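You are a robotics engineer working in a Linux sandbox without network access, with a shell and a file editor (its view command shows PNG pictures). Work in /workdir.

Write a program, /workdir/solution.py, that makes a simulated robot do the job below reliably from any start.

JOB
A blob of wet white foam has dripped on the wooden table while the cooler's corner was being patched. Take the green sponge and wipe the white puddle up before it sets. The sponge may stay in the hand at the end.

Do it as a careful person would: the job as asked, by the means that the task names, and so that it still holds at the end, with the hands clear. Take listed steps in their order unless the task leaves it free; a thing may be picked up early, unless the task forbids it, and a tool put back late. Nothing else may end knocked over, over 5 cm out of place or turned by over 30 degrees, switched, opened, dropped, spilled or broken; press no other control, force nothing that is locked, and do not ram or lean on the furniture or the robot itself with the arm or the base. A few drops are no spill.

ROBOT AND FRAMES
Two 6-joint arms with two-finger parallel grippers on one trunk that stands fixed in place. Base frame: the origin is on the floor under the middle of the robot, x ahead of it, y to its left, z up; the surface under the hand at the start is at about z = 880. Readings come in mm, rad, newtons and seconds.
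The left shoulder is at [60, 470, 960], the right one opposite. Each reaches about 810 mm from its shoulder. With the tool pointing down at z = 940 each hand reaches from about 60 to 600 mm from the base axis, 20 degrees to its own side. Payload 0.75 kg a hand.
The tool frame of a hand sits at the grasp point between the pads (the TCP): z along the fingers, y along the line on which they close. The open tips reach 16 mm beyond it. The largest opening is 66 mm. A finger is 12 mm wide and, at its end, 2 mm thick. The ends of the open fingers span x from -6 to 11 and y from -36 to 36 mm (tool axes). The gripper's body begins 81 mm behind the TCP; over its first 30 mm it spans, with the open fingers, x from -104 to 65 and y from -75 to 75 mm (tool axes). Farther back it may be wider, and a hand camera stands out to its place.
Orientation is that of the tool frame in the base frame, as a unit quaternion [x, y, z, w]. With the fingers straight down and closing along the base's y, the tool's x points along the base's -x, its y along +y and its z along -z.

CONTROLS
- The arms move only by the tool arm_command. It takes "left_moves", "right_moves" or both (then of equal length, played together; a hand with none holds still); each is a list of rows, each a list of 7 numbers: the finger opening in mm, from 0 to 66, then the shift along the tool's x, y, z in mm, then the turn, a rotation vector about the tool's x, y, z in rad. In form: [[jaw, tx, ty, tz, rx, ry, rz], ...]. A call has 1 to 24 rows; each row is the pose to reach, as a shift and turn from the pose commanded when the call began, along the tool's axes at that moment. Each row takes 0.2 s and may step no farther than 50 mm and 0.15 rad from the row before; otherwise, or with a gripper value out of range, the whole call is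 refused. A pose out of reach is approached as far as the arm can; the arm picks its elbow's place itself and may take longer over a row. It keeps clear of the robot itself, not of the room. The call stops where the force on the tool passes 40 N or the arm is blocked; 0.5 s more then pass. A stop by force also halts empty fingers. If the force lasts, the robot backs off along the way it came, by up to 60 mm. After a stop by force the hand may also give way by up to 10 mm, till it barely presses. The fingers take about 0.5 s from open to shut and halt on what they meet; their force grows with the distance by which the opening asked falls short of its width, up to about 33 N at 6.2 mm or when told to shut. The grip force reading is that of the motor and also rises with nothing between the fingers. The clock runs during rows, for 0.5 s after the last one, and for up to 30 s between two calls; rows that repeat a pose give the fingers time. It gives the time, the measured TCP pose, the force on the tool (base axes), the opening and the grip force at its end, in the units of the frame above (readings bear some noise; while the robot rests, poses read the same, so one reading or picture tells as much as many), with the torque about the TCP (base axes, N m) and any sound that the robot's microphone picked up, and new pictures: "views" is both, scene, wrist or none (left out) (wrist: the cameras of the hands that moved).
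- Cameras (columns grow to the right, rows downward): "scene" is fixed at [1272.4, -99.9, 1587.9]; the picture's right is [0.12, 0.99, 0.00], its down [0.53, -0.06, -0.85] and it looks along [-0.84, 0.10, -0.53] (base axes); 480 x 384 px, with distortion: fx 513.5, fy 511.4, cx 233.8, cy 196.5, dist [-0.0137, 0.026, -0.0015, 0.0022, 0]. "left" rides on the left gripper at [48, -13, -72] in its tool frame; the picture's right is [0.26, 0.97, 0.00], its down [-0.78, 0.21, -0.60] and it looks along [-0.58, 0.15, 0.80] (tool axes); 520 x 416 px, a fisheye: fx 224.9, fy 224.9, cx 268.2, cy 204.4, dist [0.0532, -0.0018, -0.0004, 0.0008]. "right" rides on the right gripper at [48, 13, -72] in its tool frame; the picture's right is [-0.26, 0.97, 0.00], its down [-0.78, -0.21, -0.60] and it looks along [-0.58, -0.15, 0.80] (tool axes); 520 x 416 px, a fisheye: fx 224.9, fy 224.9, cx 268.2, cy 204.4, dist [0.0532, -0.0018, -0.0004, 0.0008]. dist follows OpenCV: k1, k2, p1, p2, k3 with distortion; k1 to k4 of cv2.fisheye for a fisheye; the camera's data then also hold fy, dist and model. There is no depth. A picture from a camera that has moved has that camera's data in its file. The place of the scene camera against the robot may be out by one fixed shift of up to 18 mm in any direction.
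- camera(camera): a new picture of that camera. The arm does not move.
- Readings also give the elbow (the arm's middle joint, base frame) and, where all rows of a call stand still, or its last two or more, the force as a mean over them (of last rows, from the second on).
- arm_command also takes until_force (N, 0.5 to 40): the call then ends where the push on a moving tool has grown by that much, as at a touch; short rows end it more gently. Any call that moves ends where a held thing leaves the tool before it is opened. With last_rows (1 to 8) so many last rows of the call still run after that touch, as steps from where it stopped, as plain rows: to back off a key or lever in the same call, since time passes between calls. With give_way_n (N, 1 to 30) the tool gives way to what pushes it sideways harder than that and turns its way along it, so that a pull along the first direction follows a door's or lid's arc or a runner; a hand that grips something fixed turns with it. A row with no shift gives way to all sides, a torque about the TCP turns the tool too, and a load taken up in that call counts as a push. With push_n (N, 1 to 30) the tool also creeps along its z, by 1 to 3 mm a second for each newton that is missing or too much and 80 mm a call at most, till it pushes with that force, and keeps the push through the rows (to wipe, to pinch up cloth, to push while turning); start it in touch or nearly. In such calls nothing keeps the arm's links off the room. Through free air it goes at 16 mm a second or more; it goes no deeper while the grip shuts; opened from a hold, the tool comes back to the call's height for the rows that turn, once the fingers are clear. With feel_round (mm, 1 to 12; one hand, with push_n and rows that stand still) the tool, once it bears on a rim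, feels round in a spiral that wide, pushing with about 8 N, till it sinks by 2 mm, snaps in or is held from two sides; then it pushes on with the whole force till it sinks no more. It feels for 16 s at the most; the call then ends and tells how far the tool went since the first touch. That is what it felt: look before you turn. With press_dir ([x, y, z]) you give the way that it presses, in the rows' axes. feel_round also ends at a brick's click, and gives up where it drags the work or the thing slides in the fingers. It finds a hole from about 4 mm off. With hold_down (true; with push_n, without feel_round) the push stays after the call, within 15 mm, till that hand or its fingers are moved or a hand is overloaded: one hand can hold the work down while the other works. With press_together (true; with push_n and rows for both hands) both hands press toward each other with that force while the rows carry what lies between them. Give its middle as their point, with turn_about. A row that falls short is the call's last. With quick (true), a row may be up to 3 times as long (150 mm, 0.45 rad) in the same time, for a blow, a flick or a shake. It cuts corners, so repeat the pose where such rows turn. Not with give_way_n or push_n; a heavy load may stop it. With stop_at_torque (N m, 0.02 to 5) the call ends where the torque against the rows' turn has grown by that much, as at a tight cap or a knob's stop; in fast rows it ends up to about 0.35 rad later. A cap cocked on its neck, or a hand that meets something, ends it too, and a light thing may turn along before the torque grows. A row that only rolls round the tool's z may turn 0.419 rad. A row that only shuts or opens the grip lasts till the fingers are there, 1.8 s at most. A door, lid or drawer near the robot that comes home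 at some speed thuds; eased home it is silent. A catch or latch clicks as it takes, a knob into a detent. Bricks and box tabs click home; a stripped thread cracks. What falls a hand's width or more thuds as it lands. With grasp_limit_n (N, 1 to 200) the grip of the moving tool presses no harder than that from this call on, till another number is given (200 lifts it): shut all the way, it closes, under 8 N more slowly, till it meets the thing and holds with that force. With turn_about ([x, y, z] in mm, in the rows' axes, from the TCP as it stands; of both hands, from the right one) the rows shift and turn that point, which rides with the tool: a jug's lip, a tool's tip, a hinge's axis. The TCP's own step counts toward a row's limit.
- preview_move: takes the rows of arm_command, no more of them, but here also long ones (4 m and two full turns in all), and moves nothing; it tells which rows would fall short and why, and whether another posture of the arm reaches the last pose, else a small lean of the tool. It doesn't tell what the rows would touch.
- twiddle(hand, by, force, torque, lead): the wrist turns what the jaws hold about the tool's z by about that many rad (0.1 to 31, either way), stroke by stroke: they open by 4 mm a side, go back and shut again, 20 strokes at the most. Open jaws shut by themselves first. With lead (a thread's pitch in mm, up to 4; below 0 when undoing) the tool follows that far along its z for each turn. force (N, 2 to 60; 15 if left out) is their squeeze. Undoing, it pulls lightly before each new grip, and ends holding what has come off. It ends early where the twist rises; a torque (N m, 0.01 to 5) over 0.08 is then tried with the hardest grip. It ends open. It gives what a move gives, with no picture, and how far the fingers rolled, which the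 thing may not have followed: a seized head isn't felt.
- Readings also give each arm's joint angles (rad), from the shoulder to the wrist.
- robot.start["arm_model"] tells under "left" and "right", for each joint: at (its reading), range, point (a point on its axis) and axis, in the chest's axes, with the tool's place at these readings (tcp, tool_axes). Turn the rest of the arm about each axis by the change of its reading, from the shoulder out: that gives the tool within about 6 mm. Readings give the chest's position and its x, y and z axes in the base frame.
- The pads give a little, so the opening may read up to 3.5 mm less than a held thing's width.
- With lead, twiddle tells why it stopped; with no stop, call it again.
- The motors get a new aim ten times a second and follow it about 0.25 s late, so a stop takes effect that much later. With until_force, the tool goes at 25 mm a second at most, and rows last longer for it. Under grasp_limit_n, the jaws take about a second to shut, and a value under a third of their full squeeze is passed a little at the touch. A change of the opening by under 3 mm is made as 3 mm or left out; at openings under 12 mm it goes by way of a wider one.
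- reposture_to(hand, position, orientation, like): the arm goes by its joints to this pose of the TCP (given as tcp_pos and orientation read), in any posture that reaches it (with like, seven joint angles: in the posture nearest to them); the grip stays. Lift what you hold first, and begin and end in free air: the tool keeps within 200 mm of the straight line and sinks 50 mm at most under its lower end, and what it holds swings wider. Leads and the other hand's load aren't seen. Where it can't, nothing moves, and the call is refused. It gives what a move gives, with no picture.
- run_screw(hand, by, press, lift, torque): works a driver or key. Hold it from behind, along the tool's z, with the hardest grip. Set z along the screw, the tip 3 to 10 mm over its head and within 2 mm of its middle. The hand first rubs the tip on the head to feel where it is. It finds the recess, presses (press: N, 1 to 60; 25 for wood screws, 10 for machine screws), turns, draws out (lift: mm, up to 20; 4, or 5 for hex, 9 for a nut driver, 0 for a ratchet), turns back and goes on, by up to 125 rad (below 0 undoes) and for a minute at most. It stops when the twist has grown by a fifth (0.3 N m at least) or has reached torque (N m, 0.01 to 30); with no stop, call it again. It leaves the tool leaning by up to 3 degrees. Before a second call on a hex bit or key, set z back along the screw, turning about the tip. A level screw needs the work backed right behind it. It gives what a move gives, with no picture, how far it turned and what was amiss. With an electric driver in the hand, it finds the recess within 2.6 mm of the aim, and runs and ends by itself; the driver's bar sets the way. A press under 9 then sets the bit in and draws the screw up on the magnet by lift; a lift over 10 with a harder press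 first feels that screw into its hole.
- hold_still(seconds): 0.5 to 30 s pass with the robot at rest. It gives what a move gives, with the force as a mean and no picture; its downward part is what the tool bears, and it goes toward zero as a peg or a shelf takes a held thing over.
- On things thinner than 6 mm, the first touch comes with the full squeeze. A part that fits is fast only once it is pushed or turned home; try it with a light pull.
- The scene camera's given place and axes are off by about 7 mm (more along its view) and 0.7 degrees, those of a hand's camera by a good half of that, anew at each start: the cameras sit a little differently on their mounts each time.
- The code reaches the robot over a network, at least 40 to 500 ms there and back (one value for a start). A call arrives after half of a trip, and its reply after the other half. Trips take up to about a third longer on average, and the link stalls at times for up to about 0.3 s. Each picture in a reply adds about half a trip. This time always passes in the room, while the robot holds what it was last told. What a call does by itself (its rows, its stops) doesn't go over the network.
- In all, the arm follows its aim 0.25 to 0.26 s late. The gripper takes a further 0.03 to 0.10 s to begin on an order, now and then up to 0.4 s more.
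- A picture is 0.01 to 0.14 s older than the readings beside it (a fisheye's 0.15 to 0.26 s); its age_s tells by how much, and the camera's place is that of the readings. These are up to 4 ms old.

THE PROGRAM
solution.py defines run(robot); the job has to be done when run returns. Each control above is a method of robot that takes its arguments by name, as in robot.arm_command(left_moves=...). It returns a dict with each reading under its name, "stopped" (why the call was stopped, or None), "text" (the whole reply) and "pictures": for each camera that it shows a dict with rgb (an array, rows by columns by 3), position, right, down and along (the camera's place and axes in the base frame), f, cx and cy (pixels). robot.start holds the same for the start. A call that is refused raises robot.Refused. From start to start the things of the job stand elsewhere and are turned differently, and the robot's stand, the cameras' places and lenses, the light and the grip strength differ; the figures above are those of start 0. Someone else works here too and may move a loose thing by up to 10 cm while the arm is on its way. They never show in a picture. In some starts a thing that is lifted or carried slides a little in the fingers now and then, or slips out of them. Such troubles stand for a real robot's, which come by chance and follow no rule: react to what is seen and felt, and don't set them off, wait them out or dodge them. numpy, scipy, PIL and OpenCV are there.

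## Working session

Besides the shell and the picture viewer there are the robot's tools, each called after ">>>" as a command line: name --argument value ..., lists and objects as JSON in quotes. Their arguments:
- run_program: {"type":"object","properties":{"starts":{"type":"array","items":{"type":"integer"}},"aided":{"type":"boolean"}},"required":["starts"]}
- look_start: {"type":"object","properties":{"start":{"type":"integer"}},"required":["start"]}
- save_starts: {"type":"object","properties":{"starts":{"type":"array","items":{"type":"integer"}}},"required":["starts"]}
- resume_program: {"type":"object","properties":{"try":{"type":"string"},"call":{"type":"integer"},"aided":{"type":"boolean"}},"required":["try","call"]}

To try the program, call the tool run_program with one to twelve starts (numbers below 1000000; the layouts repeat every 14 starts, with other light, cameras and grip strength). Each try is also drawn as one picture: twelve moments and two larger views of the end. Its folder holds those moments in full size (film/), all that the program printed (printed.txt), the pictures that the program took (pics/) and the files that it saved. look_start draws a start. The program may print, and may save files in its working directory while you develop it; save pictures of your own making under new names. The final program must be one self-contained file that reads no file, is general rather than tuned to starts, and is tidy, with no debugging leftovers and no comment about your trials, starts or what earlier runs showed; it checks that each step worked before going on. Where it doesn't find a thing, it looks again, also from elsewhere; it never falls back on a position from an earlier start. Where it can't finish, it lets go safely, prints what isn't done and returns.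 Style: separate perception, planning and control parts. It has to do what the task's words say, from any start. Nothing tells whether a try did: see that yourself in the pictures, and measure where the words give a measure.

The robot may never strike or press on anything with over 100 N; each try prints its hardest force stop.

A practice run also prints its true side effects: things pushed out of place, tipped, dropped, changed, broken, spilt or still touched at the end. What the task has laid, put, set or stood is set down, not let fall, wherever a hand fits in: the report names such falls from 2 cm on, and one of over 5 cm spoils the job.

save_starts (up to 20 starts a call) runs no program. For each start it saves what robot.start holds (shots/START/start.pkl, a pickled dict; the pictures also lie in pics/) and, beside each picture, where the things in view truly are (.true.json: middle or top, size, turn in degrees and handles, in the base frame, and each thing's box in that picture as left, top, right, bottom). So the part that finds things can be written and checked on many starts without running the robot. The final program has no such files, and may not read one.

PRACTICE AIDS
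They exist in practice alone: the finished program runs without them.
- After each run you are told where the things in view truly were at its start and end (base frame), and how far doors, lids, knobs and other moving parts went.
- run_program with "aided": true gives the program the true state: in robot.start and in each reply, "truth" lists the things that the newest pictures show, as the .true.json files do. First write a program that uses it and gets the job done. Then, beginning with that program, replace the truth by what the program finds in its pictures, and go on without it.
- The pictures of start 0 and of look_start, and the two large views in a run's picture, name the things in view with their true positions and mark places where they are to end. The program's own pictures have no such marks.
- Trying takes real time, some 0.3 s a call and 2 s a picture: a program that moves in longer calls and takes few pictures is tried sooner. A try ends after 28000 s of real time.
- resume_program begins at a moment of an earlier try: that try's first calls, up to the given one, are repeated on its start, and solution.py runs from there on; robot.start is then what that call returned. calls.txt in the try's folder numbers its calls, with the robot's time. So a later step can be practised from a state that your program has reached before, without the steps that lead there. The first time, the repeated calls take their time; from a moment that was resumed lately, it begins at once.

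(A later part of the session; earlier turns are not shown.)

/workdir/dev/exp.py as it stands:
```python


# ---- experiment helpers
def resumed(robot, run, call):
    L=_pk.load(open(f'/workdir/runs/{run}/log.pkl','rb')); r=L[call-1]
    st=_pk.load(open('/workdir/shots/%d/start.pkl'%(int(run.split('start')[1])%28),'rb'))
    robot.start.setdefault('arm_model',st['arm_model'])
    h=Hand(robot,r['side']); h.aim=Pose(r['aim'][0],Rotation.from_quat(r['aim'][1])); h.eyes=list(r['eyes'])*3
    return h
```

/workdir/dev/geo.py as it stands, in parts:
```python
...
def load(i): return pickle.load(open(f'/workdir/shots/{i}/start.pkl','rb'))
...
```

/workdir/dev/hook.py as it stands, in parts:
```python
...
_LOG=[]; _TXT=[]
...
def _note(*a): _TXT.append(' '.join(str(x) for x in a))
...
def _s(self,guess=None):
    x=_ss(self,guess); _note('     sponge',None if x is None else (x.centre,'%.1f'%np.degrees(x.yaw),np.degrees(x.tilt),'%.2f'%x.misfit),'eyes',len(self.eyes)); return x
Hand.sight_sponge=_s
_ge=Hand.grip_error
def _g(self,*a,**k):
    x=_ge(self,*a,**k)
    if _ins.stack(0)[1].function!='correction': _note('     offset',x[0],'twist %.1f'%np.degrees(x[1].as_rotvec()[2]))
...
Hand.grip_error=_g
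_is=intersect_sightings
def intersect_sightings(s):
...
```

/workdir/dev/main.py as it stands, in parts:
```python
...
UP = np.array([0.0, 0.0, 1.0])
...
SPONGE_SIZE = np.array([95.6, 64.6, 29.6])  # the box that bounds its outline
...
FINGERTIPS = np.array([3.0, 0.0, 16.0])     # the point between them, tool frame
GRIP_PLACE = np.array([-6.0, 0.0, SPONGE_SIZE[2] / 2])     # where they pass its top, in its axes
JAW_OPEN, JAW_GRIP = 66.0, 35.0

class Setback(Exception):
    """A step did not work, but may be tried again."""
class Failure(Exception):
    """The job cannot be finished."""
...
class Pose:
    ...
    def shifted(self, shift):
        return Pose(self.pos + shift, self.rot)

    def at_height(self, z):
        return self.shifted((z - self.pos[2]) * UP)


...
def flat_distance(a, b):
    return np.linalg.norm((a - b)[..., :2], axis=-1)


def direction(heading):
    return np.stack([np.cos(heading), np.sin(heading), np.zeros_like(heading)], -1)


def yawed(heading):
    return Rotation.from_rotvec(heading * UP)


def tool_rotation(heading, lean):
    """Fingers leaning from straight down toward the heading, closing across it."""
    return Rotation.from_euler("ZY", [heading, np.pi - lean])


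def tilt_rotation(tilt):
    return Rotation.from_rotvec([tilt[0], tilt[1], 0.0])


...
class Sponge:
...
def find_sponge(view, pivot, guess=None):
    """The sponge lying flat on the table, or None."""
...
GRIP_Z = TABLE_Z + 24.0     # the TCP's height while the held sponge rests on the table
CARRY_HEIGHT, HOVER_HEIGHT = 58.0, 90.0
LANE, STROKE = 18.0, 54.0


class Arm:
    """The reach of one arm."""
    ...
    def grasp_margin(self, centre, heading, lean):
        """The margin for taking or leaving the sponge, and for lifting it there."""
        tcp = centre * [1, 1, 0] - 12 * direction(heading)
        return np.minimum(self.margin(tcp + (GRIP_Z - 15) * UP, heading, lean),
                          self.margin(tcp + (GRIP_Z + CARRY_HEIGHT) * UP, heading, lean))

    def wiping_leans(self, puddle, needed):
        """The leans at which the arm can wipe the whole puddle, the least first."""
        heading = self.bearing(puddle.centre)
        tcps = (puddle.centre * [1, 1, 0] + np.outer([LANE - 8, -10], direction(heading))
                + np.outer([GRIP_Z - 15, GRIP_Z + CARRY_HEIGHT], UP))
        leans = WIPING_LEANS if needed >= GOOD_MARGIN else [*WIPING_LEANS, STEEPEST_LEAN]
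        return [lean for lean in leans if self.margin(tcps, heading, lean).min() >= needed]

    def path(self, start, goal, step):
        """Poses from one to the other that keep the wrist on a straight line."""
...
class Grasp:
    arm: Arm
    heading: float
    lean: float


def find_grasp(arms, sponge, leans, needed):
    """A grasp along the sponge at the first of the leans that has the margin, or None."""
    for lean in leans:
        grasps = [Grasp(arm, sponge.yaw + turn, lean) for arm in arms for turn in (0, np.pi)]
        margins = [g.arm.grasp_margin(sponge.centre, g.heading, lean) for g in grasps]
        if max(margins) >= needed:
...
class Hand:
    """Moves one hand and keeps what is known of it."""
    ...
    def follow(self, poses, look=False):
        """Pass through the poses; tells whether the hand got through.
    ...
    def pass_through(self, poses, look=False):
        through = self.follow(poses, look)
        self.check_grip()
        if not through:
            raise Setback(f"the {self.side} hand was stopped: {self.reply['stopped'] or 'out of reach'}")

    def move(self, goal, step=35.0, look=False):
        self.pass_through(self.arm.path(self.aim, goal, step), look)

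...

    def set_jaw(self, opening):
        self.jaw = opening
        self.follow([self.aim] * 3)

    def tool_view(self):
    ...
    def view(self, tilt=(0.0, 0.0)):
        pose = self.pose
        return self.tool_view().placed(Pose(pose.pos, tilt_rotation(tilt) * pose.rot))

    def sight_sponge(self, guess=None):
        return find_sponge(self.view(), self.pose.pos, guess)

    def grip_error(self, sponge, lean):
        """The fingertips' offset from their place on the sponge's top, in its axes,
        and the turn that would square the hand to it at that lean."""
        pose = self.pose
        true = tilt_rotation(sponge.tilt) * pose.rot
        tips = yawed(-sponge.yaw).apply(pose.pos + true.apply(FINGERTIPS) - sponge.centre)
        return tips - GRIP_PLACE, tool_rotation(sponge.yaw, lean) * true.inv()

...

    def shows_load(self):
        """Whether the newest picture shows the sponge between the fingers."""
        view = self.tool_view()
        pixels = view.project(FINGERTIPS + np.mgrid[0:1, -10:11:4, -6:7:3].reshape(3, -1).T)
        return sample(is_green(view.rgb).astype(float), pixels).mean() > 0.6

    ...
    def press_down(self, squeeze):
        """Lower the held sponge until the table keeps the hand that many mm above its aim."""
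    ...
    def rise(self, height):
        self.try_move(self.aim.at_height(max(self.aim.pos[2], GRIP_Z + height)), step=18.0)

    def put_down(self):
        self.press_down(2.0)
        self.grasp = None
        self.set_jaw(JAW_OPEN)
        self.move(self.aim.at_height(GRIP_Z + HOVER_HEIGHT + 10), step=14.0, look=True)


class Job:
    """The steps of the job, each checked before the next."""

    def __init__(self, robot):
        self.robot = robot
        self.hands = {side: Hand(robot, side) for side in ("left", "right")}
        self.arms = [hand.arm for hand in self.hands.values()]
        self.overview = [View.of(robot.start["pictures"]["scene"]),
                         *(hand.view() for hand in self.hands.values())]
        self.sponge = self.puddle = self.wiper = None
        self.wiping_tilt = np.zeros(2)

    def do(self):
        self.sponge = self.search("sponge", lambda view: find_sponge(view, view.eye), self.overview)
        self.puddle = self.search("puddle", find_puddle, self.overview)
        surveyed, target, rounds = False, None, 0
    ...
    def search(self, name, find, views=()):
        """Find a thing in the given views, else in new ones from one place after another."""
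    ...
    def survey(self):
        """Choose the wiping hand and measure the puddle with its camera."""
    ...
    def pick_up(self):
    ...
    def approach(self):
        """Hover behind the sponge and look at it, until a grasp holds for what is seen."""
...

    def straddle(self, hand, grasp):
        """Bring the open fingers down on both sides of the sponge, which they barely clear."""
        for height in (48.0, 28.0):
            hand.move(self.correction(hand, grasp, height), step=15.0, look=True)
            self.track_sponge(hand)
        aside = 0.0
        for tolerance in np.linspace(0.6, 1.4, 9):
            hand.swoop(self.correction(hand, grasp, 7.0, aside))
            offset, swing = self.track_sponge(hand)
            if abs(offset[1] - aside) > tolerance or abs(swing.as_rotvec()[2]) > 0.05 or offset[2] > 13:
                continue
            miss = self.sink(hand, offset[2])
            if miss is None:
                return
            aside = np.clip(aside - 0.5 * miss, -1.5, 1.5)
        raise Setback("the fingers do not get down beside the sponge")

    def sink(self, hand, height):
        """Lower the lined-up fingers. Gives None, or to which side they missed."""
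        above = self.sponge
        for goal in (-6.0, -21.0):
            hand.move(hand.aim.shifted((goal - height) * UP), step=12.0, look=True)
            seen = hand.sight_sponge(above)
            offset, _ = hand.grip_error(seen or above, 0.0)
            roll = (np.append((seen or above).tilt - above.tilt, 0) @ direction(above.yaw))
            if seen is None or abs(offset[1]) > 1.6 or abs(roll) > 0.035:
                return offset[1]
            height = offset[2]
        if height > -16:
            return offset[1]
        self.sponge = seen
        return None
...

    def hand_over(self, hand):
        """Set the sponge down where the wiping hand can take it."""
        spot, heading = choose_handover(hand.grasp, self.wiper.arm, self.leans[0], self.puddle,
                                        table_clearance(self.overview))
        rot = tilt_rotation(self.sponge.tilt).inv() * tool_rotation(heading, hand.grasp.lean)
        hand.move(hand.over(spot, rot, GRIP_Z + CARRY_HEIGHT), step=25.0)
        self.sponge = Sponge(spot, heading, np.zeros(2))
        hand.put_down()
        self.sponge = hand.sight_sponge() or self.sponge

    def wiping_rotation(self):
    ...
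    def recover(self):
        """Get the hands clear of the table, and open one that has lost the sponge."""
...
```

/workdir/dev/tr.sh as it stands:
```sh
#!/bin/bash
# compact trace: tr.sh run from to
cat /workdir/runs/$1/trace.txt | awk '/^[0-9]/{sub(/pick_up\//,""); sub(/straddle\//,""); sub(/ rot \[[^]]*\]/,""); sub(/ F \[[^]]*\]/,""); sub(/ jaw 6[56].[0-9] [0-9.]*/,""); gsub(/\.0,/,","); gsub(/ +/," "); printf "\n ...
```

```bash
cd /workdir; dev/tr.sh 015_start1 19 32; dev/tr.sh 015_start15 80 102
```

```text
19 39.9 r approach aim [ 335.6 -182.2 994. ] err [ 2. -0.5 -5.7] T [380, -153, 896.0] 912.0 sp '203.7', ([ 0.5, -0.4]), '0.16') 
20 41.8 r straddle aim [ 372.3 -157.6 980.9] err [-2.7 -2.8 0.4] T [380, -153, 896.0] 912.0 sp '23.6', ([ 0.7, -0.6]), '0.17')  offset [-6.7 -1.8 54.1] twist 0.3
21 43.2 r straddle aim [ 377.7 -153.3 954.8] err [0.5 1.6 8.4] T [380, -153, 896.0] 912.0 sp '23.6', ([ 0.8, -0.2]), '0.21')  offset [ 5.7 2.5 36.6] twist 0.3
22 46.3 r swoop aim [ 373.5 -157.8 925.2] err [0.1 1.5 7.7] T [380, -153, 896.0] 912.0 sp '23.8', ([ 0.4, -0.1]), '0.26')  offset [0.8 0.3 6.3] twist 0.4
23 47.7 r sink aim [ 373.5 -157.8 912.9] err [0.3 1.6 8.1] T [380, -153, 896.0] 912.0 sp '23.8', ([ 0.3, -0.1]), '0.33')  offset [ 1. 0.2 -6.1] twist 0.5
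24 49.2 r sink aim [ 373.5 -157.8 898. ] err [1.3 2. 7.3] T [380, -153, 896.0] 912.0 sp '23.9', ([ 0.3, -0.1]), '0.38')  offset [ 2. 0. -21.9] twist 0.6
25 50.8 r set_jaw aim [ 373.5 -157.8 898. ] err [1.4 1.9 6.7] jaw 51.0 4.8 T [380, -154, 896.0] 912.0
26 52.6 r pick_up aim [ 373.5 -157.8 963.3] err [ -2.6 -3.7 -13.6] jaw 51.0 4.5 T [376, -159, 940.0] 958.0
27 54.2 r press_down aim [ 373.5 -157.8 918. ] err [0.3 0.5 7.8] jaw 51.0 4.7 T [379, -155, 916.0] 933.0
28 55.3 r press_down aim [ 373.5 -157.8 902.2] err [1. 1.5 6.9] jaw 51.0 4.2 T [380, -154, 900.0] 916.0
29 56.2 r press_down aim [ 373.5 -157.8 895.2] err [1.3 1.4 9.1] jaw 51.2 4.5 T [380, -154, 896.0] 912.0
30 57.1 r press_down aim [ 373.5 -157.8 888.2] err [ 2.2 2.1 12.9] jaw 51.2 4.5 T [381, -154, 896.0] 912.0
31 59.5 r set_jaw aim [ 373.5 -157.8 888.2] err [ 1.9 2.3 12.8] T [380, -154, 896.0] 912.0
32 62.2 r aim [ 373.5 -157.8 1004. ] err [ 0. -1.4 -13.2] T [379, -150, 951.0] 976.0 sponge None 

80 157.1 r press_down aim [ 374.1 -171.4 902.7] err [3.1 2.1 7.6] jaw 34.0 8.4 T [385, -164, 898.0] 916.0
81 158.1 r press_down aim [ 374.1 -171.4 895.7] err [ 3.6 2.9 10.5] jaw 34.4 9.6 T [386, -164, 897.0] 913.0
82 161.2 r set_jaw aim [ 374.1 -171.4 895.7] err [ 3.4 3.1 10.3] jaw 45.6 5.5 T [386, -163, 896.0] 912.0
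83 162.8 r set_jaw aim [ 374.1 -171.4 895.7] err [ 3.2 3.4 10.3] jaw 56.0 2.9 T [386, -163, 896.0] 912.0
84 164.5 r set_jaw aim [ 374.1 -171.4 895.7] err [ 3.5 2.9 10.4] jaw 60.4 1.7 T [386, -163, 897.0] 912.0
85 166.5 r set_jaw aim [ 374.1 -171.4 895.7] err [ 3.3 3.1 10.5] T [386, -163, 896.0] 912.0
86 169.1 r aim [ 374.1 -171.4 1004. ] err [ -1.5 -2.3 -13.3] T [386, -164, 896.0] 912.0 sp '33.4', ([ 1.6, -0.5]), '0.14') 
87 170.7 r approach aim [ 343.7 -197.3 994. ] err [ 0.9 -0.1 -5.7] T [386, -164, 896.0] 912.0 sp '33.6', ([ 1.1, -0.3]), '0.11') 
88 172.8 r straddle aim [ 380.6 -169.2 980.3] err [-2.2 -2.5 1.3] T [386, -164, 896.0] 912.0 sp '33.4', ([ 1.4, -0.6]), '0.17')  offset [-4.8 -1.6 55. ] twist 0.3
89 174.3 r straddle aim [ 383.7 -165.2 953.3] err [ 0.4 -0.1 7.9] T [386, -164, 896.0] 912.0 sp '33.5', ([ 1.3, -0.3]), '0.19')  offset [ 4.7 0.2 35.1] twist 0.2
90 177.5 r swoop aim [ 379.9 -167.9 925.2] err [-0.2 1.5 6.4] T [386, -164, 896.0] 912.0 sp '33.6', ([ 0.8, -0.2]), '0.24')  offset [1.1 2.1 4.9] twist 0.2
91 180.8 r swoop aim [ 380.2 -170.3 927.3] err [0.7 0.6 7.9] T [386, -164, 896.0] 912.0 sp '33.6', ([ 0.9, -0.2]), '0.21')  offset [-0. -1.5 8.8] twist 0.3
92 184.2 r swoop aim [ 379.3 -169. 925.5] err [1.6 2.2 7.7] T [386, -164, 896.0] 912.0 sp '33.6', ([ 0.8, -0.2]), '0.22')  offset [1.9 1. 6.5] twist 0.3
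93 187.6 r swoop aim [ 378.3 -170.8 926. ] err [0.9 3. 7.6] T [386, -164, 896.0] 912.0 sp '33.6', ([ 0.8, -0.3]), '0.23')  offset [-0.3 1. 7.2] twist 0.2
94 190.9 r swoop aim [ 379.1 -171.5 925.9] err [0.5 1.7 8.6] T [386, -164, 896.0] 912.0 sp '33.6', ([ 0.9, -0.2]), '0.21')  offset [-1.2 -0.8 7.9] twist 0.3
95 192.5 r sink aim [ 379.1 -171.5 912. ] err [0.5 2. 8.4] T [385, -163, 897.0] 914.0 sp '33.8', ([3. , 1.9]), '0.48')  offset [-0.4 -1.8 -7.4] twist 1.2
96 196.0 r swoop aim [ 379.1 -169.8 925.2] err [0.3 1.7 7.9] T [385, -165, 896.0] 912.0 sp '37.5', ([ 0.9, -0.2]), '0.20')  offset [0.5 1. 6.4] twist 4.1
97 199.4 r swoop aim [ 378.8 -170.1 925.8] err [-0.6 1.3 7.7] T [385, -165, 896.0] 912.0 sp '37.4', ([ 1. , -0.3]), '0.20')  offset [-0.5 1.4 7.5] twist -0.1
98 201.0 r sink aim [ 378.8 -170.1 912.3] err [1. 0.8 7.8] T [386, -165, 897.0] 915.0 sp '38.0', ([-1.1, -2.1]), '0.23')  offset [ 0.4 1.3 -7.9] twist 0.1
99 204.6 r swoop aim [ 378.3 -170.3 925.3] err [0.8 0.6 5.8] T [388, -161, 899.0] 917.0 sp '36.8', ([-4. , -3.8]), '0.24')  offset [-5.2 0.3 1.8] twist -1.5
100 205.9 r sink aim [ 378.3 -170.3 917.5] err [1.6 1.5 5.9] T [389, -162, 896.0] 912.0 sp '34.7', ([ 1.1, -0.1]), '0.20')  offset [-4.1 -0.4 -3.6] twist -2.5
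101 209.5 r swoop aim [ 381.5 -167.9 930.4] err [1.7 0.5 6.6] T [388, -163, 896.0] 912.0 sp '37.8', ([ 1.1, -0.5]), '0.19')  offset [ 0.8 1.1 10.9] twist 1.9
102 211.1 r sink aim [ 381.5 -167.9 913.5] err [1.8 0.1 9. ] T [388, -164, 897.0] 915.0 sp '37.7', ([-2.8, -2.2]), '0.54')  offset [ 1.7 2.3 -4.4] twist 1.1Traceback (most recent call last): File "sol
```

```bash
cd /workdir; python - <<'E'
import pickle,cv2,numpy as np
ims=[]
for run,k in (('015_start1',32),('015_start11',156),('014_start1',9)):
    L=pickle.load(open(f'runs/{run}/log.pkl','rb')); r=L[k-1]; im=r['pictures'][r['side']]['rgb'][20:300,110:390,::-1]
    im=(255*(im/255.)**0.6).astype(np.uint8)
    ims.append(cv2.resize(im,None,fx=1.8,fy=1.8,interpolation=cv2.INTER_CUBIC))
cv2.imwrite('pics/m.png',np.hstack(ims))
E
```

```text
(no output)
```

View /workdir/pics/m.png

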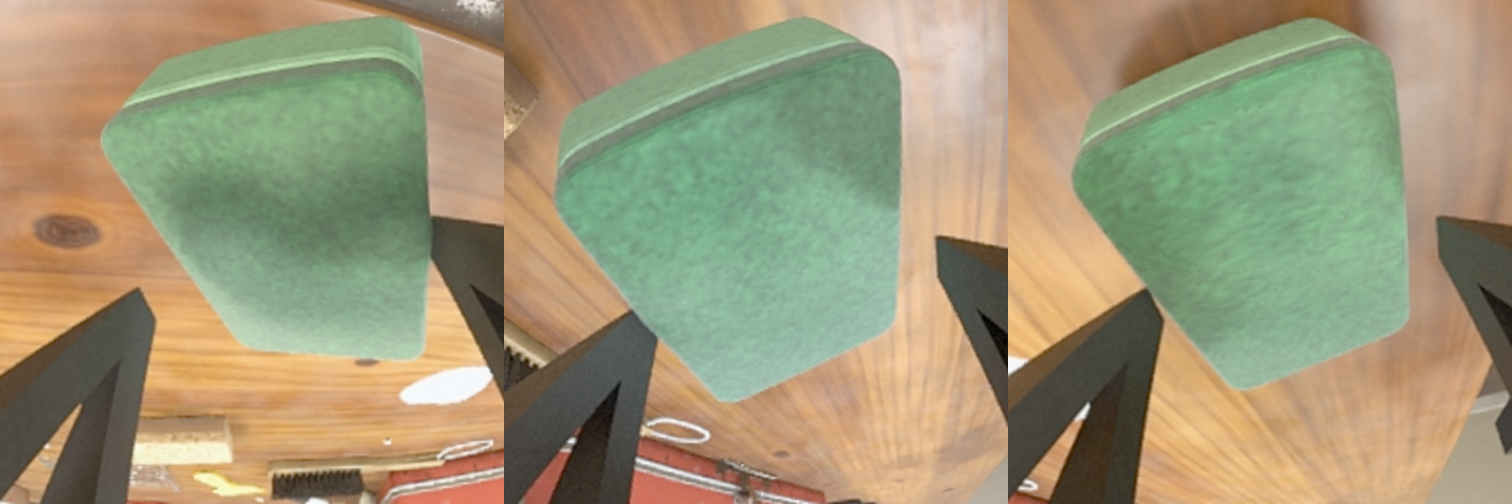

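```bash
cd /workdir; cat > dev/x1.py <<'E'
def truth(h):
    t=[x for x in h.reply['truth'] if x['name']=='sponge'][0]; return t['centre'],t['top_z']
def _run(robot):
    h=resumed(robot,RUN,CALL)
    for k in range(6):
        h.move(h.aim.at_height(GRIP_Z-7),step=12.0,look=True); a=truth(h)
        for j in (52,56,60,63,66): h.set_jaw(j)
        h.move(h.aim.at_height(GRIP_Z+65),step=10.0,look=True); print(k,a,truth(h))
        if truth(h)[1]<914: break
RUN,CALL='015_start1',32
E
cat dev/main.py dev/hook.py dev/exp.py dev/x1.py > solution.py
```

```text
(no output)
```

>>> resume_program --try "015_start1" --call 32 --aided true

```text
start 1: the program ran to its end; ended at 77 s after 8 calls; force stops 0; side effects: sponge was laid on the spill, not wiped over it; picture: runs/016_start1/film.png
truly, at the start (base frame, mm): sponge middle [381.0, -150.0, 896.0]; sanding block middle [700.0, -200.0, 895.0], turned -80.0 degrees
truly, at the end (base frame, mm): sponge middle [383.0, -155.0, 896.0]; sanding block middle [700.0, -200.0, 895.0], turned -80.0 degrees
truly, parts that move: cooler latch turns from 0 (shut) to 90 (open) degrees: -0 at the start, -0 to -0 on the way, -0 at the end; drain end carrying handle turns from 0 (shut) to 168 (open) degrees: -0 at the start, -0 to -0 on the way, -0 at the end
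0 ([383.0, -153.0, 896.0], 912.0) ([383.0, -155.0, 896.0], 912.0)
calls 8 t 77.2
```

```bash
cd /workdir; cat > dev/x1.py <<'E'
def truth(h):
    t=[x for x in h.reply['truth'] if x['name']=='sponge'][0]; return t['centre'],t['top_z']
def _run(robot):
    t=round(robot.start['time_s'],1)
    run,call={321.2:('015_start11',156),39.8:('012_start1',21),43.0:('012_start15',22),201.2:('012_start11',131)}[t]
    h=resumed(robot,run,call)
    for k,steps in enumerate([(),(),(52,56,60,63,66),(52,56,60,63,66),(52,56,60,63,66),(35,45,55,60,66)]):
        h.move(h.aim.at_height(GRIP_Z-5),step=12.0,look=True); a=truth(h)
        for j in steps: h.set_jaw(j)
        h.move(h.aim.at_height(GRIP_Z+65),step=10.0,look=True); print(steps,a,truth(h))
        if truth(h)[1]<914: break
E
cat dev/main.py dev/hook.py dev/exp.py dev/x1.py > solution.py
```

```text
(no output)
```

>>> resume_program --try "012_start1" --call 21 --aided true

```text
start 1: the program ran to its end; ended at 77 s after 19 calls; force stops 0; side effects: sponge was laid on the spill, not wiped over it; picture: runs/017_start1/film.png
truly, at the start (base frame, mm): sponge middle [381.0, -150.0, 896.0]; sanding block middle [700.0, -200.0, 895.0], turned -80.0 degrees
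truly, at the end (base frame, mm): sponge middle [435.0, -31.0, 896.0]; crumb of old foam middle [725.0, 40.0, 883.0], turned 30.0 degrees; sanding block middle [700.0, -200.0, 895.0], turned -80.0 degrees; bench brush middle [808.0, 35.0, 903.0], turned -86.0 degrees; hanging loop middle [784.0, 187.0, 883.0]
() ([433.0, -27.0, 896.0], 912.0) ([436.0, -27.0, 907.0], 934.0)
() ([431.0, -28.0, 896.0], 912.0) ([435.0, -28.0, 909.0], 935.0)
(52, 56, 60, 63, 66) ([431.0, -29.0, 896.0], 912.0) ([436.0, -28.0, 908.0], 935.0)
(52, 56, 60, 63, 66) ([432.0, -29.0, 896.0], 912.0) ([435.0, -31.0, 896.0], 912.0)
calls 19 t 76.8
```

>>> resume_program --try "012_start15" --call 22 --aided true

```text
start 15: the program ran to its end; ended at 49 s after 2 calls; force stops 0; side effects: sponge was laid on the spill, not wiped over it; picture: runs/018_start15/film.png
truly, at the start (base frame, mm): sponge middle [381.0, -150.0, 896.0]; sanding block middle [700.0, -200.0, 895.0], turned -80.0 degrees
truly, at the end (base frame, mm): sponge middle [442.0, -37.0, 896.0]; sanding block middle [700.0, -200.0, 895.0], turned -80.0 degrees; crumb of old foam middle [725.0, 40.0, 883.0], turned 30.0 degrees; bench brush middle [808.0, 35.0, 903.0], turned -86.0 degrees; hanging loop middle [784.0, 187.0, 883.0]
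truly, parts that move: cooler latch turns from 0 (shut) to 90 (open) degrees: -0 at the start, -0 to -0 on the way, -0 at the end; drain end carrying handle turns from 0 (shut) to 168 (open) degrees: -0 at the start, -0 to -0 on the way, -0 at the end
() ([431.0, -38.0, 896.0], 912.0) ([442.0, -37.0, 896.0], 912.0)
calls 2 t 48.5
```

>>> resume_program --try "015_start11" --call 156 --aided true

```text
start 11: the program ran to its end; ended at 327 s after 2 calls; force stops 0; side effects: sponge was laid on the spill, not wiped over it; picture: runs/019_start11/film.png
truly, at the start (base frame, mm): sponge middle [534.0, -96.0, 896.0]; sanding block middle [650.0, -200.0, 895.0], turned -80.0 degrees; crumb of old foam middle [675.0, 40.0, 883.0], turned 30.0 degrees
truly, at the end (base frame, mm): sponge middle [532.0, -113.0, 896.0]; sanding block middle [650.0, -200.0, 895.0], turned -80.0 degrees; crumb of old foam middle [675.0, 40.0, 883.0], turned 30.0 degrees; bench brush middle [758.0, 35.0, 903.0], turned -86.0 degrees; plastic spreader middle [864.0, -138.0, 884.0], turned 28.0 degrees; clear zip bag middle [828.0, -295.0, 882.0]; hanging loop middle [734.0, 187.0, 883.0]; cooler latch middle [705.0, 362.0, 944.0], turned to -0.0 degrees (shut 0.0, open 90.0); crumb of old foam middle [965.0, -72.0, 884.0], turned -70.0 degrees
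truly, parts that move: cooler latch turns from 0 (shut) to 90 (open) degrees: -0 at the start, -0 to -0 on the way, -0 at the end; drain end carrying handle turns from 0 (shut) to 168 (open) degrees: -0 at the start, -0 to -0 on the way, -0 at the end
() ([528.0, -111.0, 896.0], 912.0) ([532.0, -113.0, 896.0], 912.0)
calls 2 t 326.6
```

```bash
cd /workdir; cat > dev/x3.py <<'E'


ROLL=0.23
def straddle2(self,hand,grasp):
    wrist=hand.aim.pos-hand.aim.rot.apply(hand.arm.hand*UP)
    left=direction(grasp.heading+np.pi/2)
    side=1.0 if (hand.arm.shoulder-wrist)@left>0 else -1.0
    tip=FINGERTIPS+[0,side*33,0]
    place=np.array([X0,side*SPONGE_SIZE[1]/2,SPONGE_SIZE[2]/2])
    def state():
        pose,sp=hand.pose,self.sponge
        true=tilt_rotation(sp.tilt)*pose.rot
        return (yawed(-sp.yaw).apply(pose.pos+true.apply(tip)-sp.centre)-place)*[1,side,1],true
    def look():
        seen=hand.sight_sponge(self.sponge)
        if seen is None: raise Setback('lost')
        self.sponge=seen; o,true=state()
        y=yawed(-seen.yaw).apply(true.apply([0,1,0]))
        _note('     A',o,'twist %.1f roll %.1f'%(np.degrees(-y[0]),np.degrees(y[2])))
        return o
    def goal(gap,height,roll,turn=True,along=True):
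        o,true=state(); sp=self.sponge
        want=Rotation.from_rotvec(-side*roll*direction(sp.yaw))*tool_rotation(sp.yaw,grasp.lean)
        rot=want*true.inv()*hand.aim.rot if turn else hand.aim.rot
        shift=yawed(sp.yaw).apply((np.array([0,gap,height])-o)*[along,side,1])
        return Pose(hand.aim.pos+hand.aim.rot.apply(tip)+shift-rot.apply(tip),rot)
    hand.move(goal(5,40,ROLL),step=15.0,look=True); look()
    hand.move(goal(5,12,ROLL),step=15.0,look=True); o=look()
    hand.move(goal(5,-5,ROLL,False),step=12.0,look=True); o=look()
    for _ in range(3):
        hand.move(goal(-4,-5,ROLL,False,False),step=4.0,look=True); o=look()
        if o[1]<0.5: break
    mid=goal(-3,-6,0.09,True,False); end=goal(-4,-11,0.0,True,False)
    hand.pass_through(hand.arm.path(hand.aim,mid,1.5)+hand.arm.path(mid,end,3.0),look=True); o=look()
    hand.move(hand.aim.shifted((-21-o[2])*UP),step=12.0,look=True); o=look()
X0=0.0
def _run(robot):
    job=Job(robot)
    job.sponge=job.search("sponge", lambda view: find_sponge(view, view.eye), job.overview)
    job.puddle=job.search("puddle", find_puddle, job.overview)
    job.survey()
    for k in range(3):
        grasp=job.approach(); hand=job.hands[grasp.arm.side]
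        try: straddle2(job,hand,grasp)
        except Setback as s: print(s)
        hand.move(hand.aim.at_height(GRIP_Z+HOVER_HEIGHT),step=14.0)
E
cat dev/main.py dev/hook.py dev/x3.py > solution.py
```

```text
(no output)
```

>>> run_program --starts '[15,10,11]' --aided true

```text
start 15: the program ran to its end; ended at 58 s after 28 calls; force stops 0; side effects: sponge was laid on the spill, not wiped over it; picture: runs/020_start15/film.png
truly, at the start (base frame, mm): sponge middle [381.0, -150.0, 896.0]; sanding block middle [700.0, -200.0, 895.0], turned -80.0 degrees
truly, at the end (base frame, mm): sponge middle [372.0, -139.0, 896.0]; sanding block middle [700.0, -200.0, 895.0], turned -80.0 degrees; crumb of old foam middle [725.0, 40.0, 883.0], turned 30.0 degrees
truly, parts that move: cooler latch turns from 0 (shut) to 90 (open) degrees: -0 at the start, -0 to -0 on the way, -0 at the end; drain end carrying handle turns from 0 (shut) to 168 (open) degrees: -0 at the start, -0 to -0 on the way, -0 at the end
calls 28 t 57.5

start 10: the program ran to its end; ended at 56 s after 30 calls; force stops 0; side effects: sponge was laid on the spill, not wiped over it; picture: runs/020_start10/film.png
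truly, at the start (base frame, mm): sponge middle [486.0, -186.0, 896.0]
truly, at the end (base frame, mm): sponge middle [493.0, -162.0, 896.0]; sanding block middle [600.0, -250.0, 895.0], turned -80.0 degrees; crumb of old foam middle [625.0, -10.0, 883.0], turned 30.0 degrees; bench brush middle [708.0, -15.0, 903.0], turned -86.0 degrees; plastic spreader middle [814.0, -188.0, 884.0], turned 28.0 degrees; clear zip bag middle [778.0, -345.0, 882.0]; hanging loop middle [684.0, 137.0, 883.0]; cotton rag middle [611.0, -500.0, 881.0], its own corners [[540.0, -400.0, 881.0], [527.0, -587.0, 882.0], [677.0, -592.0, 888.0], [687.0, -410.0, 883.0]], 95% lying open; cooler latch middle [654.0, 312.0, 944.0], turned to -0.0 degrees (shut 0.0, open 90.0); marker pen middle [913.0, -31.0, 889.0], turned -138.0 degrees
truly, parts that move: cooler latch turns from 0 (shut) to 90 (open) degrees: -0 at the start, -0 to -0 on the way, -0 at the end; drain end carrying handle turns from 0 (shut) to 168 (open) degrees: -0 at the start, -0 to -0 on the way, -0 at the end
calls 30 t 55.9

start 11: the program ran to its end; ended at 53 s after 28 calls; force stops 0; side effects: sponge was laid on the spill, not wiped over it; picture: runs/020_start11/film.png
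truly, at the start (base frame, mm): sponge middle [534.0, -96.0, 896.0]; sanding block middle [650.0, -200.0, 895.0], turned -80.0 degrees; crumb of old foam middle [675.0, 40.0, 883.0], turned 30.0 degrees
truly, at the end (base frame, mm): sponge middle [555.0, -92.0, 896.0]; sanding block middle [650.0, -200.0, 895.0], turned -80.0 degrees; crumb of old foam middle [675.0, 40.0, 883.0], turned 30.0 degrees; bench brush middle [758.0, 35.0, 903.0], turned -86.0 degrees; plastic spreader middle [864.0, -138.0, 884.0], turned 28.0 degrees; hanging loop middle [734.0, 187.0, 883.0]; clear zip bag middle [828.0, -295.0, 882.0]; marker pen middle [963.0, 19.0, 889.0], turned -138.0 degrees; cooler latch middle [705.0, 362.0, 944.0], turned to -0.0 degrees (shut 0.0, open 90.0)
truly, parts that move: cooler latch turns from 0 (shut) to 90 (open) degrees: -0 at the start, -0 to -0 on the way, -0 at the end; drain end carrying handle turns from 0 (shut) to 168 (open) degrees: -0 at the start, -0 to -0 on the way, -0 at the end
lost
lost
lost
calls 28 t 52.7
```

```bash
cd /workdir; for s in 15 10 11; do dev/tr.sh 020_start$s 5 21 | sed -e 's/aim \[[^]]*\]//; s/straddle2//'; done
```

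```text
5 13.6 r approach  err [-1.5 -2.6 -1.2] T [381, -150, 896.0] 912.0 sp '20.6', ([ 0.8, -0.4]), '0.16') 
6 15.9 r   err [-3.4 -2.6 1.8] T [381, -150, 896.0] 912.0 sp '380.7', ([ 0.8, -1.3]), '0.20')  A [-0.9 5. 44.6] twist 0.3 roll 12.5
7 17.8 r   err [-1.1 1.4 8.7] T [381, -150, 896.0] 912.0 sp '380.8', ([ 0.9, -1.1]), '0.20')  A [ 5.2 2.3 18.3] twist 0.3 roll 13.7
8 19.5 r   err [-0.3 1.9 7.9] T [381, -150, 896.0] 912.0 sp '380.8', ([ 0.7, -0.9]), '0.21')  A [ 1.1 4.8 -6.3] twist 0.1 roll 13.6
9 21.3 r   err [-1.8 -2.3 2.2] T [381, -149, 896.0] 912.0 sp '380.0', ([ 0.8, -0.8]), '0.25')  A [ -1.1 0.4 -10.9] twist 0.7 roll 13.5
10 24.1 r   err [-1. -2.9 2.6] T [379, -146, 896.0] 912.0 sp '378.7', ([ 0.6, -0.1]), '0.25')  A [ -0.6 -0.7 -11.2] twist 0.9 roll 0.4
11 25.4 r   err [ 1.3 -0.3 7.2] T [379, -145, 896.0] 912.0 sp '380.5', ([ 0.6, -0.1]), '0.29')  A [ 1. -0.3 -16.5] twist -1.2 roll 0.5
12 27.8 r  err [ -1.4 -1.4 -14.4] T [379, -146, 896.0] 912.0
13 29.2 r approach  err [-0.1 -0.9 -3.6] T [379, -146, 896.0] 912.0 sp '22.6', ([ 0.6, -0.4]), '0.15') 
14 31.2 r   err [-3. -4.4 0.5] T [379, -146, 896.0] 912.0 sp '383.0', ([ 1. , -1.2]), '0.19')  A [-5.6 9.4 45.1] twist -0.1 roll 13.3
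15 33.0 r   err [-1.4 -1.9 5.5] T [379, -146, 896.0] 912.0 sp '383.1', ([ 0.9, -1.1]), '0.18')  A [ 3.5 3.4 16.4] twist 0.0 roll 13.6
16 34.5 r   err [0.8 1.5 8. ] T [379, -146, 896.0] 912.0 sp '383.1', ([ 0.8, -0.9]), '0.21')  A [ 4. 3.2 -2.3] twist -0.2 roll 13.4
17 36.1 r   err [-0.5 -1.3 7.1] T [378, -145, 896.0] 912.0 sp '382.7', ([ 0.9, -0.7]), '0.20')  A [ 2.5 -0.9 -6.2] twist 0.3 roll 13.4
18 39.0 r   err [-0.6 -2.9 5.1] T [377, -144, 896.0] 912.0 sp '382.8', ([ 0.6, -0.3]), '0.27')  A [ 1.5 -0.9 -13.8] twist -0.3 roll 0.2
19 40.4 r   err [ 0.5 -0.4 6.5] T [376, -142, 896.0] 912.0 sp '384.0', ([ 0.7, -0.1]), '0.29')  A [ 2.7 -0.6 -20. ] twist -1.6 roll 0.2
20 42.7 r  err [ -0.6 -1.7 -13.6] T [376, -142, 896.0] 912.0
21 44.1 r approach  err [ 1.8 0.3 -4.2] T [376, -142, 896.0] 912.0 sp '203.9', ([ 0.9, -0.4]), '0.15') 

5 14.8 r   err [ 0.1 -0.7 -18.1] T [486, -186, 896.0] 912.0 sp '-22.3', ([-1.9, 0.1]), '0.13')  A [-6.2 6. 37.4] twist 0.3 roll 12.1
6 16.1 r   err [-1.2 0.5 -3.5] T [486, -186, 896.0] 912.0 sp '-22.2', ([-1.4, 0.2]), '0.13')  A [-0.1 3.3 26. ] twist 0.4 roll 14.8
7 17.6 r   err [-0.2 -0.7 -1. ] T [486, -186, 896.0] 912.0 sp '-22.3', ([-1.5, 0.4]), '0.19')  A [ 2.3 5.2 -2.3] twist 0.4 roll 15.0
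8 19.1 r   err [-0.9 -5.3 -6.5] T [486, -186, 896.0] 912.0 sp '-22.3', ([-1.3, 0.2]), '0.21')  A [ 3.3 1.6 -10.9] twist 0.1 roll 14.6
9 20.6 r   err [-0.6 -6.6 -6.9] T [487, -183, 898.0] 915.0 sp '-22.0', ([ 1.7, -1. ]), '0.17')  A [ 3.2 0.1 -8.4] twist -0.4 roll 17.8
10 23.6 r   err [ 0.1 -4.5 -6. ] T [489, -178, 897.0] 913.0 sp '-21.5', ([ 0.2, -1.1]), '0.17')  A [ 2.9 -0.2 -6.7] twist -0.5 roll -1.2
11 24.9 r   err [ 1.2 -3. -2.8] T [490, -176, 896.0] 912.0 sp '-21.2', ([-1.4, -0.5]), '0.20')  A [ 3.6 -0.5 -15.7] twist -0.6 roll -2.7
12 26.7 r  err [ 0.8 -3.8 -28.4] T [488, -179, 896.0] 912.0
13 27.9 r approach  err [ 3.1 -2. -21.4] T [488, -179, 896.0] 912.0 sp '-19.8', ([-1.4, -0.6]), '0.11') 
14 29.6 r   err [ 1.3 0.5 -20.5] T [488, -179, 896.0] 912.0 sp '-20.1', ([-1.7, 0.1]), '0.15')  A [-4.2 2.3 37.7] twist 0.5 roll 13.0
15 30.8 r   err [ 0.9 0.6 -5.8] T [488, -179, 896.0] 912.0 sp '-20.2', ([-1.3, 0.2]), '0.14')  A [ 0.6 4.6 26.1] twist 0.5 roll 14.5
16 32.3 r   err [ 0.4 -2.2 -2.2] T [488, -179, 896.0] 912.0 sp '-20.3', ([-1.4, 0.4]), '0.18')  A [ 1.6 7. -1. ] twist 0.7 roll 14.7
17 33.7 r   err [-0.3 -6.5 -7.5] T [488, -179, 896.0] 912.0 sp '-20.3', ([-1.3, 0.3]), '0.19')  A [ 2.1 1.1 -10.8] twist 0.4 roll 14.4
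18 35.0 r   err [ 0.1 -6.4 -7.4] T [490, -175, 898.0] 916.0 sp '-20.8', ([ 3. , -1.3]), '0.19')  A [ 2. 0.3 -9.4] twist 0.6 roll 18.9
19 38.2 r   err [-0.1 -4.8 -7.2] T [491, -170, 897.0] 913.0 sp '-21.5', ([-0.3, -0.9]), '0.18')  A [ 2.6 -0.4 -5.2] twist 0.4 roll -3.0
20 39.5 r   err [ 2. -2.5 -1.4] T [492, -167, 896.0] 912.0 sp '-20.7', ([-1.7, -0.4]), '0.30')  A [ 3.5 -1.3 -13.7] twist 0.1 roll -4.3
21 41.4 r  err [ 1.6 -3.2 -28.7] T [490, -171, 896.0] 912.0

5 13.8 r approach  err [ 0.9 -0.3 -1.3] T [534, -96, 896.0] 912.0 sp '94.3', ([-0. , -2.2]), '0.14') 
6 15.7 r   err [ 2.5 -0.5 -1.4] T [534, -96, 896.0] 912.0 sp '94.1', ([-0. , -2.2]), '0.16')  A [ 1.2 4.2 42.2] twist 0.4 roll -12.6
7 17.3 r   err [ 3.7 -0.4 6.1] T [534, -96, 896.0] 912.0 sp '94.2', ([-0.1, -2.7]), '0.20')  A [-0.8 4.3 18.3] twist 0.4 roll -14.2
8 18.7 r   err [ 3.2 -1.7 5.6] T [534, -96, 896.0] 912.0 sp '94.1', ([-0.4, -2.7]), '0.25')  A [-1.3 5.3 -5.3] twist 0.5 roll -14.2
9 20.4 r   err [-1.9 -0.6 1.6] T [534, -96, 896.0] 912.0 sp '94.1', ([-0.4, -2.7]), '0.31')  A [ 0.2 1.4 -9.5] twist 0.9 roll -13.8
10 21.8 r   err [-1.8 -0.3 1.5] T [538, -96, 898.0] 915.0 sp '94.5', ([-0.1, -6.5]), '0.30')  A [ 0.4 0.9 -8.9] twist 0.5 roll -17.4
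11 23.2 r   err [-2.6 0.2 2.2] T [542, -95, 900.0] 919.0 sponge None 
12 25.1 r  err [ -0.3 0. -17.6] T [539, -95, 896.0] 912.0
13 26.6 r approach  err [ 3.6 1.9 -17. ] T [539, -95, 896.0] 912.0 sp '94.7', ([-1. , -2.3]), '0.22') 
14 28.3 r   err [ 3. -1.3 -17.4] T [539, -95, 896.0] 912.0 sp '94.8', ([-0.7, -1.9]), '0.16')  A [-3.8 7.9 41. ] twist 0.2 roll -12.4
15 29.8 r   err [ 1.5 -0.1 -0.2] T [539, -95, 896.0] 912.0 sp '94.8', ([-0.9, -2. ]), '0.19')  A [ 1.4 5.7 29. ] twist -0.1 roll -14.6
16 31.4 r   err [-0.7 1. 5.4] T [539, -95, 896.0] 912.0 sp '94.7', ([-1. , -2.7]), '0.29')  A [ 0.7 7.2 -1.2] twist 0.1 roll -15.7
17 33.1 r   err [-2.7 0.9 1.1] T [541, -95, 896.0] 912.0 sp '95.8', ([-1.1, -2.3]), '0.32')  A [ 1.7 1.2 -9.2] twist -0.8 roll -14.9
18 34.5 r   err [-3.6 1.1 0.4] T [546, -94, 898.0] 915.0 sp '95.5', ([-0.7, -5.8]), '0.35')  A [ 1.5 1.1 -8.8] twist -0.5 roll -18.2
19 36.0 r   err [-2.7 2.4 0.6] T [551, -93, 899.0] 919.0 sponge None 
20 37.8 r  err [ 0.2 1.5 -23.3] T [549, -93, 896.0] 912.0
21 39.2 r approach  err [ -1.8 3.3 -20.2] T [549, -93, 896.0] 912.0 sp '94.1', ([-0.8, -2.2]), '0.24') 
```

```bash
cd /workdir; python - <<'E'
s=open('dev/main.py').read()
a=s.index("    def straddle(self"); b=s.index("    def hand_over(self")
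s=s[:a]+'''    def straddle(self, hand, grasp):
        """Bring the open fingers down on both sides of the sponge, which they barely clear.

        The hand comes down slantwise and rolled, so that one finger meets the sponge first
        and nudges it along, which leaves all the play to the other finger.
        """
        side = grasp.near_side(self.sponge)
        for height in (38.0, 20.0, 7.0):
            gap = ENTRY_GAP + min(height, 26.0)
            goal = hand.finger_goal(self.sponge, grasp, side, gap, height, ENTRY_ROLL)
            hand.move(goal, step=15.0, look=True)
            seen = hand.sight_sponge(self.sponge)
            if seen is None or flat_distance(seen.centre, self.sponge.centre) > 20:
                raise Setback("the sponge has moved")
            self.sponge = seen
        above = self.sponge
        entered = hand.finger_goal(above, grasp, side, ENTRY_GAP - 10.0, -10.0, ENTRY_ROLL)
        level = hand.finger_goal(above, grasp, side, ENTRY_GAP - 11.0, -13.0, 0.0)
        hand.pass_through(hand.arm.path(hand.aim, entered, 5.0) + hand.arm.path(entered, level, 1.5), look=True)
        for _ in range(3):
            seen = hand.sight_sponge(self.sponge)
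            if seen is None or np.linalg.norm(seen.tilt - above.tilt) > 0.08:
                raise Setback("a finger has caught on the sponge")
            self.sponge = seen
            offset = hand.offset(FINGERTIPS, seen)
            if offset[2] < 3 - GRIP_DEPTH and abs(offset[1]) < 3:
                return
            hand.move(hand.aim.shifted(-max(GRIP_DEPTH + offset[2], 0) * UP), step=10.0, look=True)
        raise Setback("the fingers do not get down beside the sponge")

'''+s[b:]
a=s.index("    def grip_error(self"); b=s.index("    def shows_load(self")
s=s[:a]+'''    def offset(self, point, sponge):
        """Where a point of the hand is from the middle of the sponge's top, in the sponge's axes."""
        pose = self.pose
        point = pose.pos + (tilt_rotation(sponge.tilt) * pose.rot).apply(point)
        return yawed(-sponge.yaw).apply(point - sponge.centre) - SPONGE_SIZE[2] / 2 * UP

    def finger_goal(self, sponge, grasp, side, gap, height, roll):
        """The aim that puts one fingertip by that side's top edge, rolled lower than the other."""
        tip = FINGERTIPS + [0, side * JAW_OPEN / 2, 0]
        wanted = (Rotation.from_rotvec(-side * roll * direction(sponge.yaw))
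                  * tool_rotation(sponge.yaw, grasp.lean))
        rot = wanted * (tilt_rotation(sponge.tilt) * self.pose.rot).inv() * self.aim.rot
        shift = [GRIP_ALONG, side * (SPONGE_SIZE[1] / 2 + gap), height] - self.offset(tip, sponge)
        return Pose(self.aim.pos + yawed(sponge.yaw).apply(shift) + self.aim.rot.apply(tip) - rot.apply(tip), rot)

'''+s[b:]
s=s.replace('''    lean: float


def find_grasp''','''    lean: float

    def near_side(self, sponge):
        """1 if the arm's shoulder lies to the left of the hand, else -1."""
        return np.copysign(1.0, (self.arm.shoulder - sponge.centre) @ direction(self.heading + np.pi / 2))


def find_grasp''')
s=s.replace("GRIP_PLACE = np.array([-6.0, 0.0, SPONGE_SIZE[2] / 2])     # where they pass its top, in its axes\n","")
s=s.replace("LANE, STROKE = 18.0, 54.0\n","""LANE, STROKE = 18.0, 54.0
GRIP_ALONG, GRIP_DEPTH = -2.0, 21.0     # the fingertips' place, from the middle of the sponge's top
ENTRY_GAP, ENTRY_ROLL = 4.0, 0.12       # as the first finger passes the sponge's top
""")
s=s.replace("tcp = centre * [1, 1, 0] - 12 * direction(heading)","tcp = centre * [1, 1, 0] - 8 * direction(heading)")
s=s.replace("np.outer([LANE - 8, -10], direction(heading))","np.outer([LANE - 6, -8], direction(heading))")
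a=s.index("    def put_down(self"); b=s.index("class Job:")
s=s[:a]+'''    def put_down(self):
        """Set the sponge down and rise; gives it as it then lies, or None if it is out of sight."""
        self.press_down(2.0)
        closing = self.pose.rot.apply([0, 1, 0])
        guess = Sponge(self.pose.pos + self.pose.rot.apply(self.load), np.arctan2(-closing[0], closing[1]), np.zeros(2))
        self.grasp = None
        down = self.pose.pos[2] - 6.0
        for attempt in range(10):
            for opening in (56.0, 60.0, 63.0, JAW_OPEN):
                self.set_jaw(opening, look=opening == JAW_OPEN)
            lying = self.sight_sponge(guess)
            self.move(self.aim.at_height(GRIP_Z + 60), step=10.0, look=True)
            left = self.sight_sponge(lying or guess)
            if left and np.linalg.norm(left.tilt - (lying or left).tilt) < 0.04:
                self.rise(HOVER_HEIGHT)
                return left
            self.move(self.aim.at_height(down), step=12.0)
            self.set_jaw((52.0, 40.0)[attempt % 2])
        raise Failure("the sponge clings to a finger")


'''+s[b:]
s=s.replace('''    def set_jaw(self, opening):
        self.jaw = opening
        self.follow([self.aim] * 3)
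''','''    def set_jaw(self, opening, look=False):
        self.jaw = opening
        self.follow([self.aim] * 3, look)
''')
s=s.replace('''        self.sponge = Sponge(spot, heading, np.zeros(2))
        hand.put_down()
        self.sponge = hand.sight_sponge() or self.sponge
''','''        self.sponge = hand.put_down()
''')
open('dev/main.py','w').write(s)
h=open('dev/hook.py').read()
a=h.index("_ge=Hand.grip_error"); b=h.index("_is=intersect")
h=h[:a]+h[b:]
h=h.replace("""'eyes',len(self.eyes)); return x""","""'eyes',len(self.eyes))
    if x:
        y=yawed(-x.yaw).apply((tilt_rotation(x.tilt)*self.pose.rot).apply([0,1,0]))
        _note('     tips',self.offset(FINGERTIPS,x),'tw %.1f ro %.1f'%(np.degrees(-y[0]),np.degrees(y[2])))
    return x""")
open('dev/hook.py','w').write(h)
E
cat > dev/x2.py <<'E'


def _run(robot):
    global JAW_GRIP
    job=Job(robot)
    job.sponge=job.search("sponge", lambda view: find_sponge(view, view.eye), job.overview)
    job.puddle=job.search("puddle", find_puddle, job.overview)
    job.survey(); out=[]
    for grip in VARIANTS:
        JAW_GRIP=grip
        n0=len(_LOG)
        try: job.pick_up()
        except Setback as s:
            out.append(f'[{len(_LOG)} {s}]'); job.recover(); continue
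        hand=next(h for h in job.hands.values() if h.grasp)
        n1=len(_LOG)
        job.sponge=hand.put_down()
        t=[x for x in hand.reply['truth'] if x['name']=='sponge']
        out.append('%d:%d'%(grip,sum(r['tag']=='put_down' for r in _LOG[n1:])//2+1))
    print(*out)
VARIANTS=[35,52,35,52,35,52]
E
cat dev/main.py dev/hook.py dev/x2.py > solution.py; python -c "import ast;ast.parse(open('solution.py').read())"
```

```text
(no output)
```

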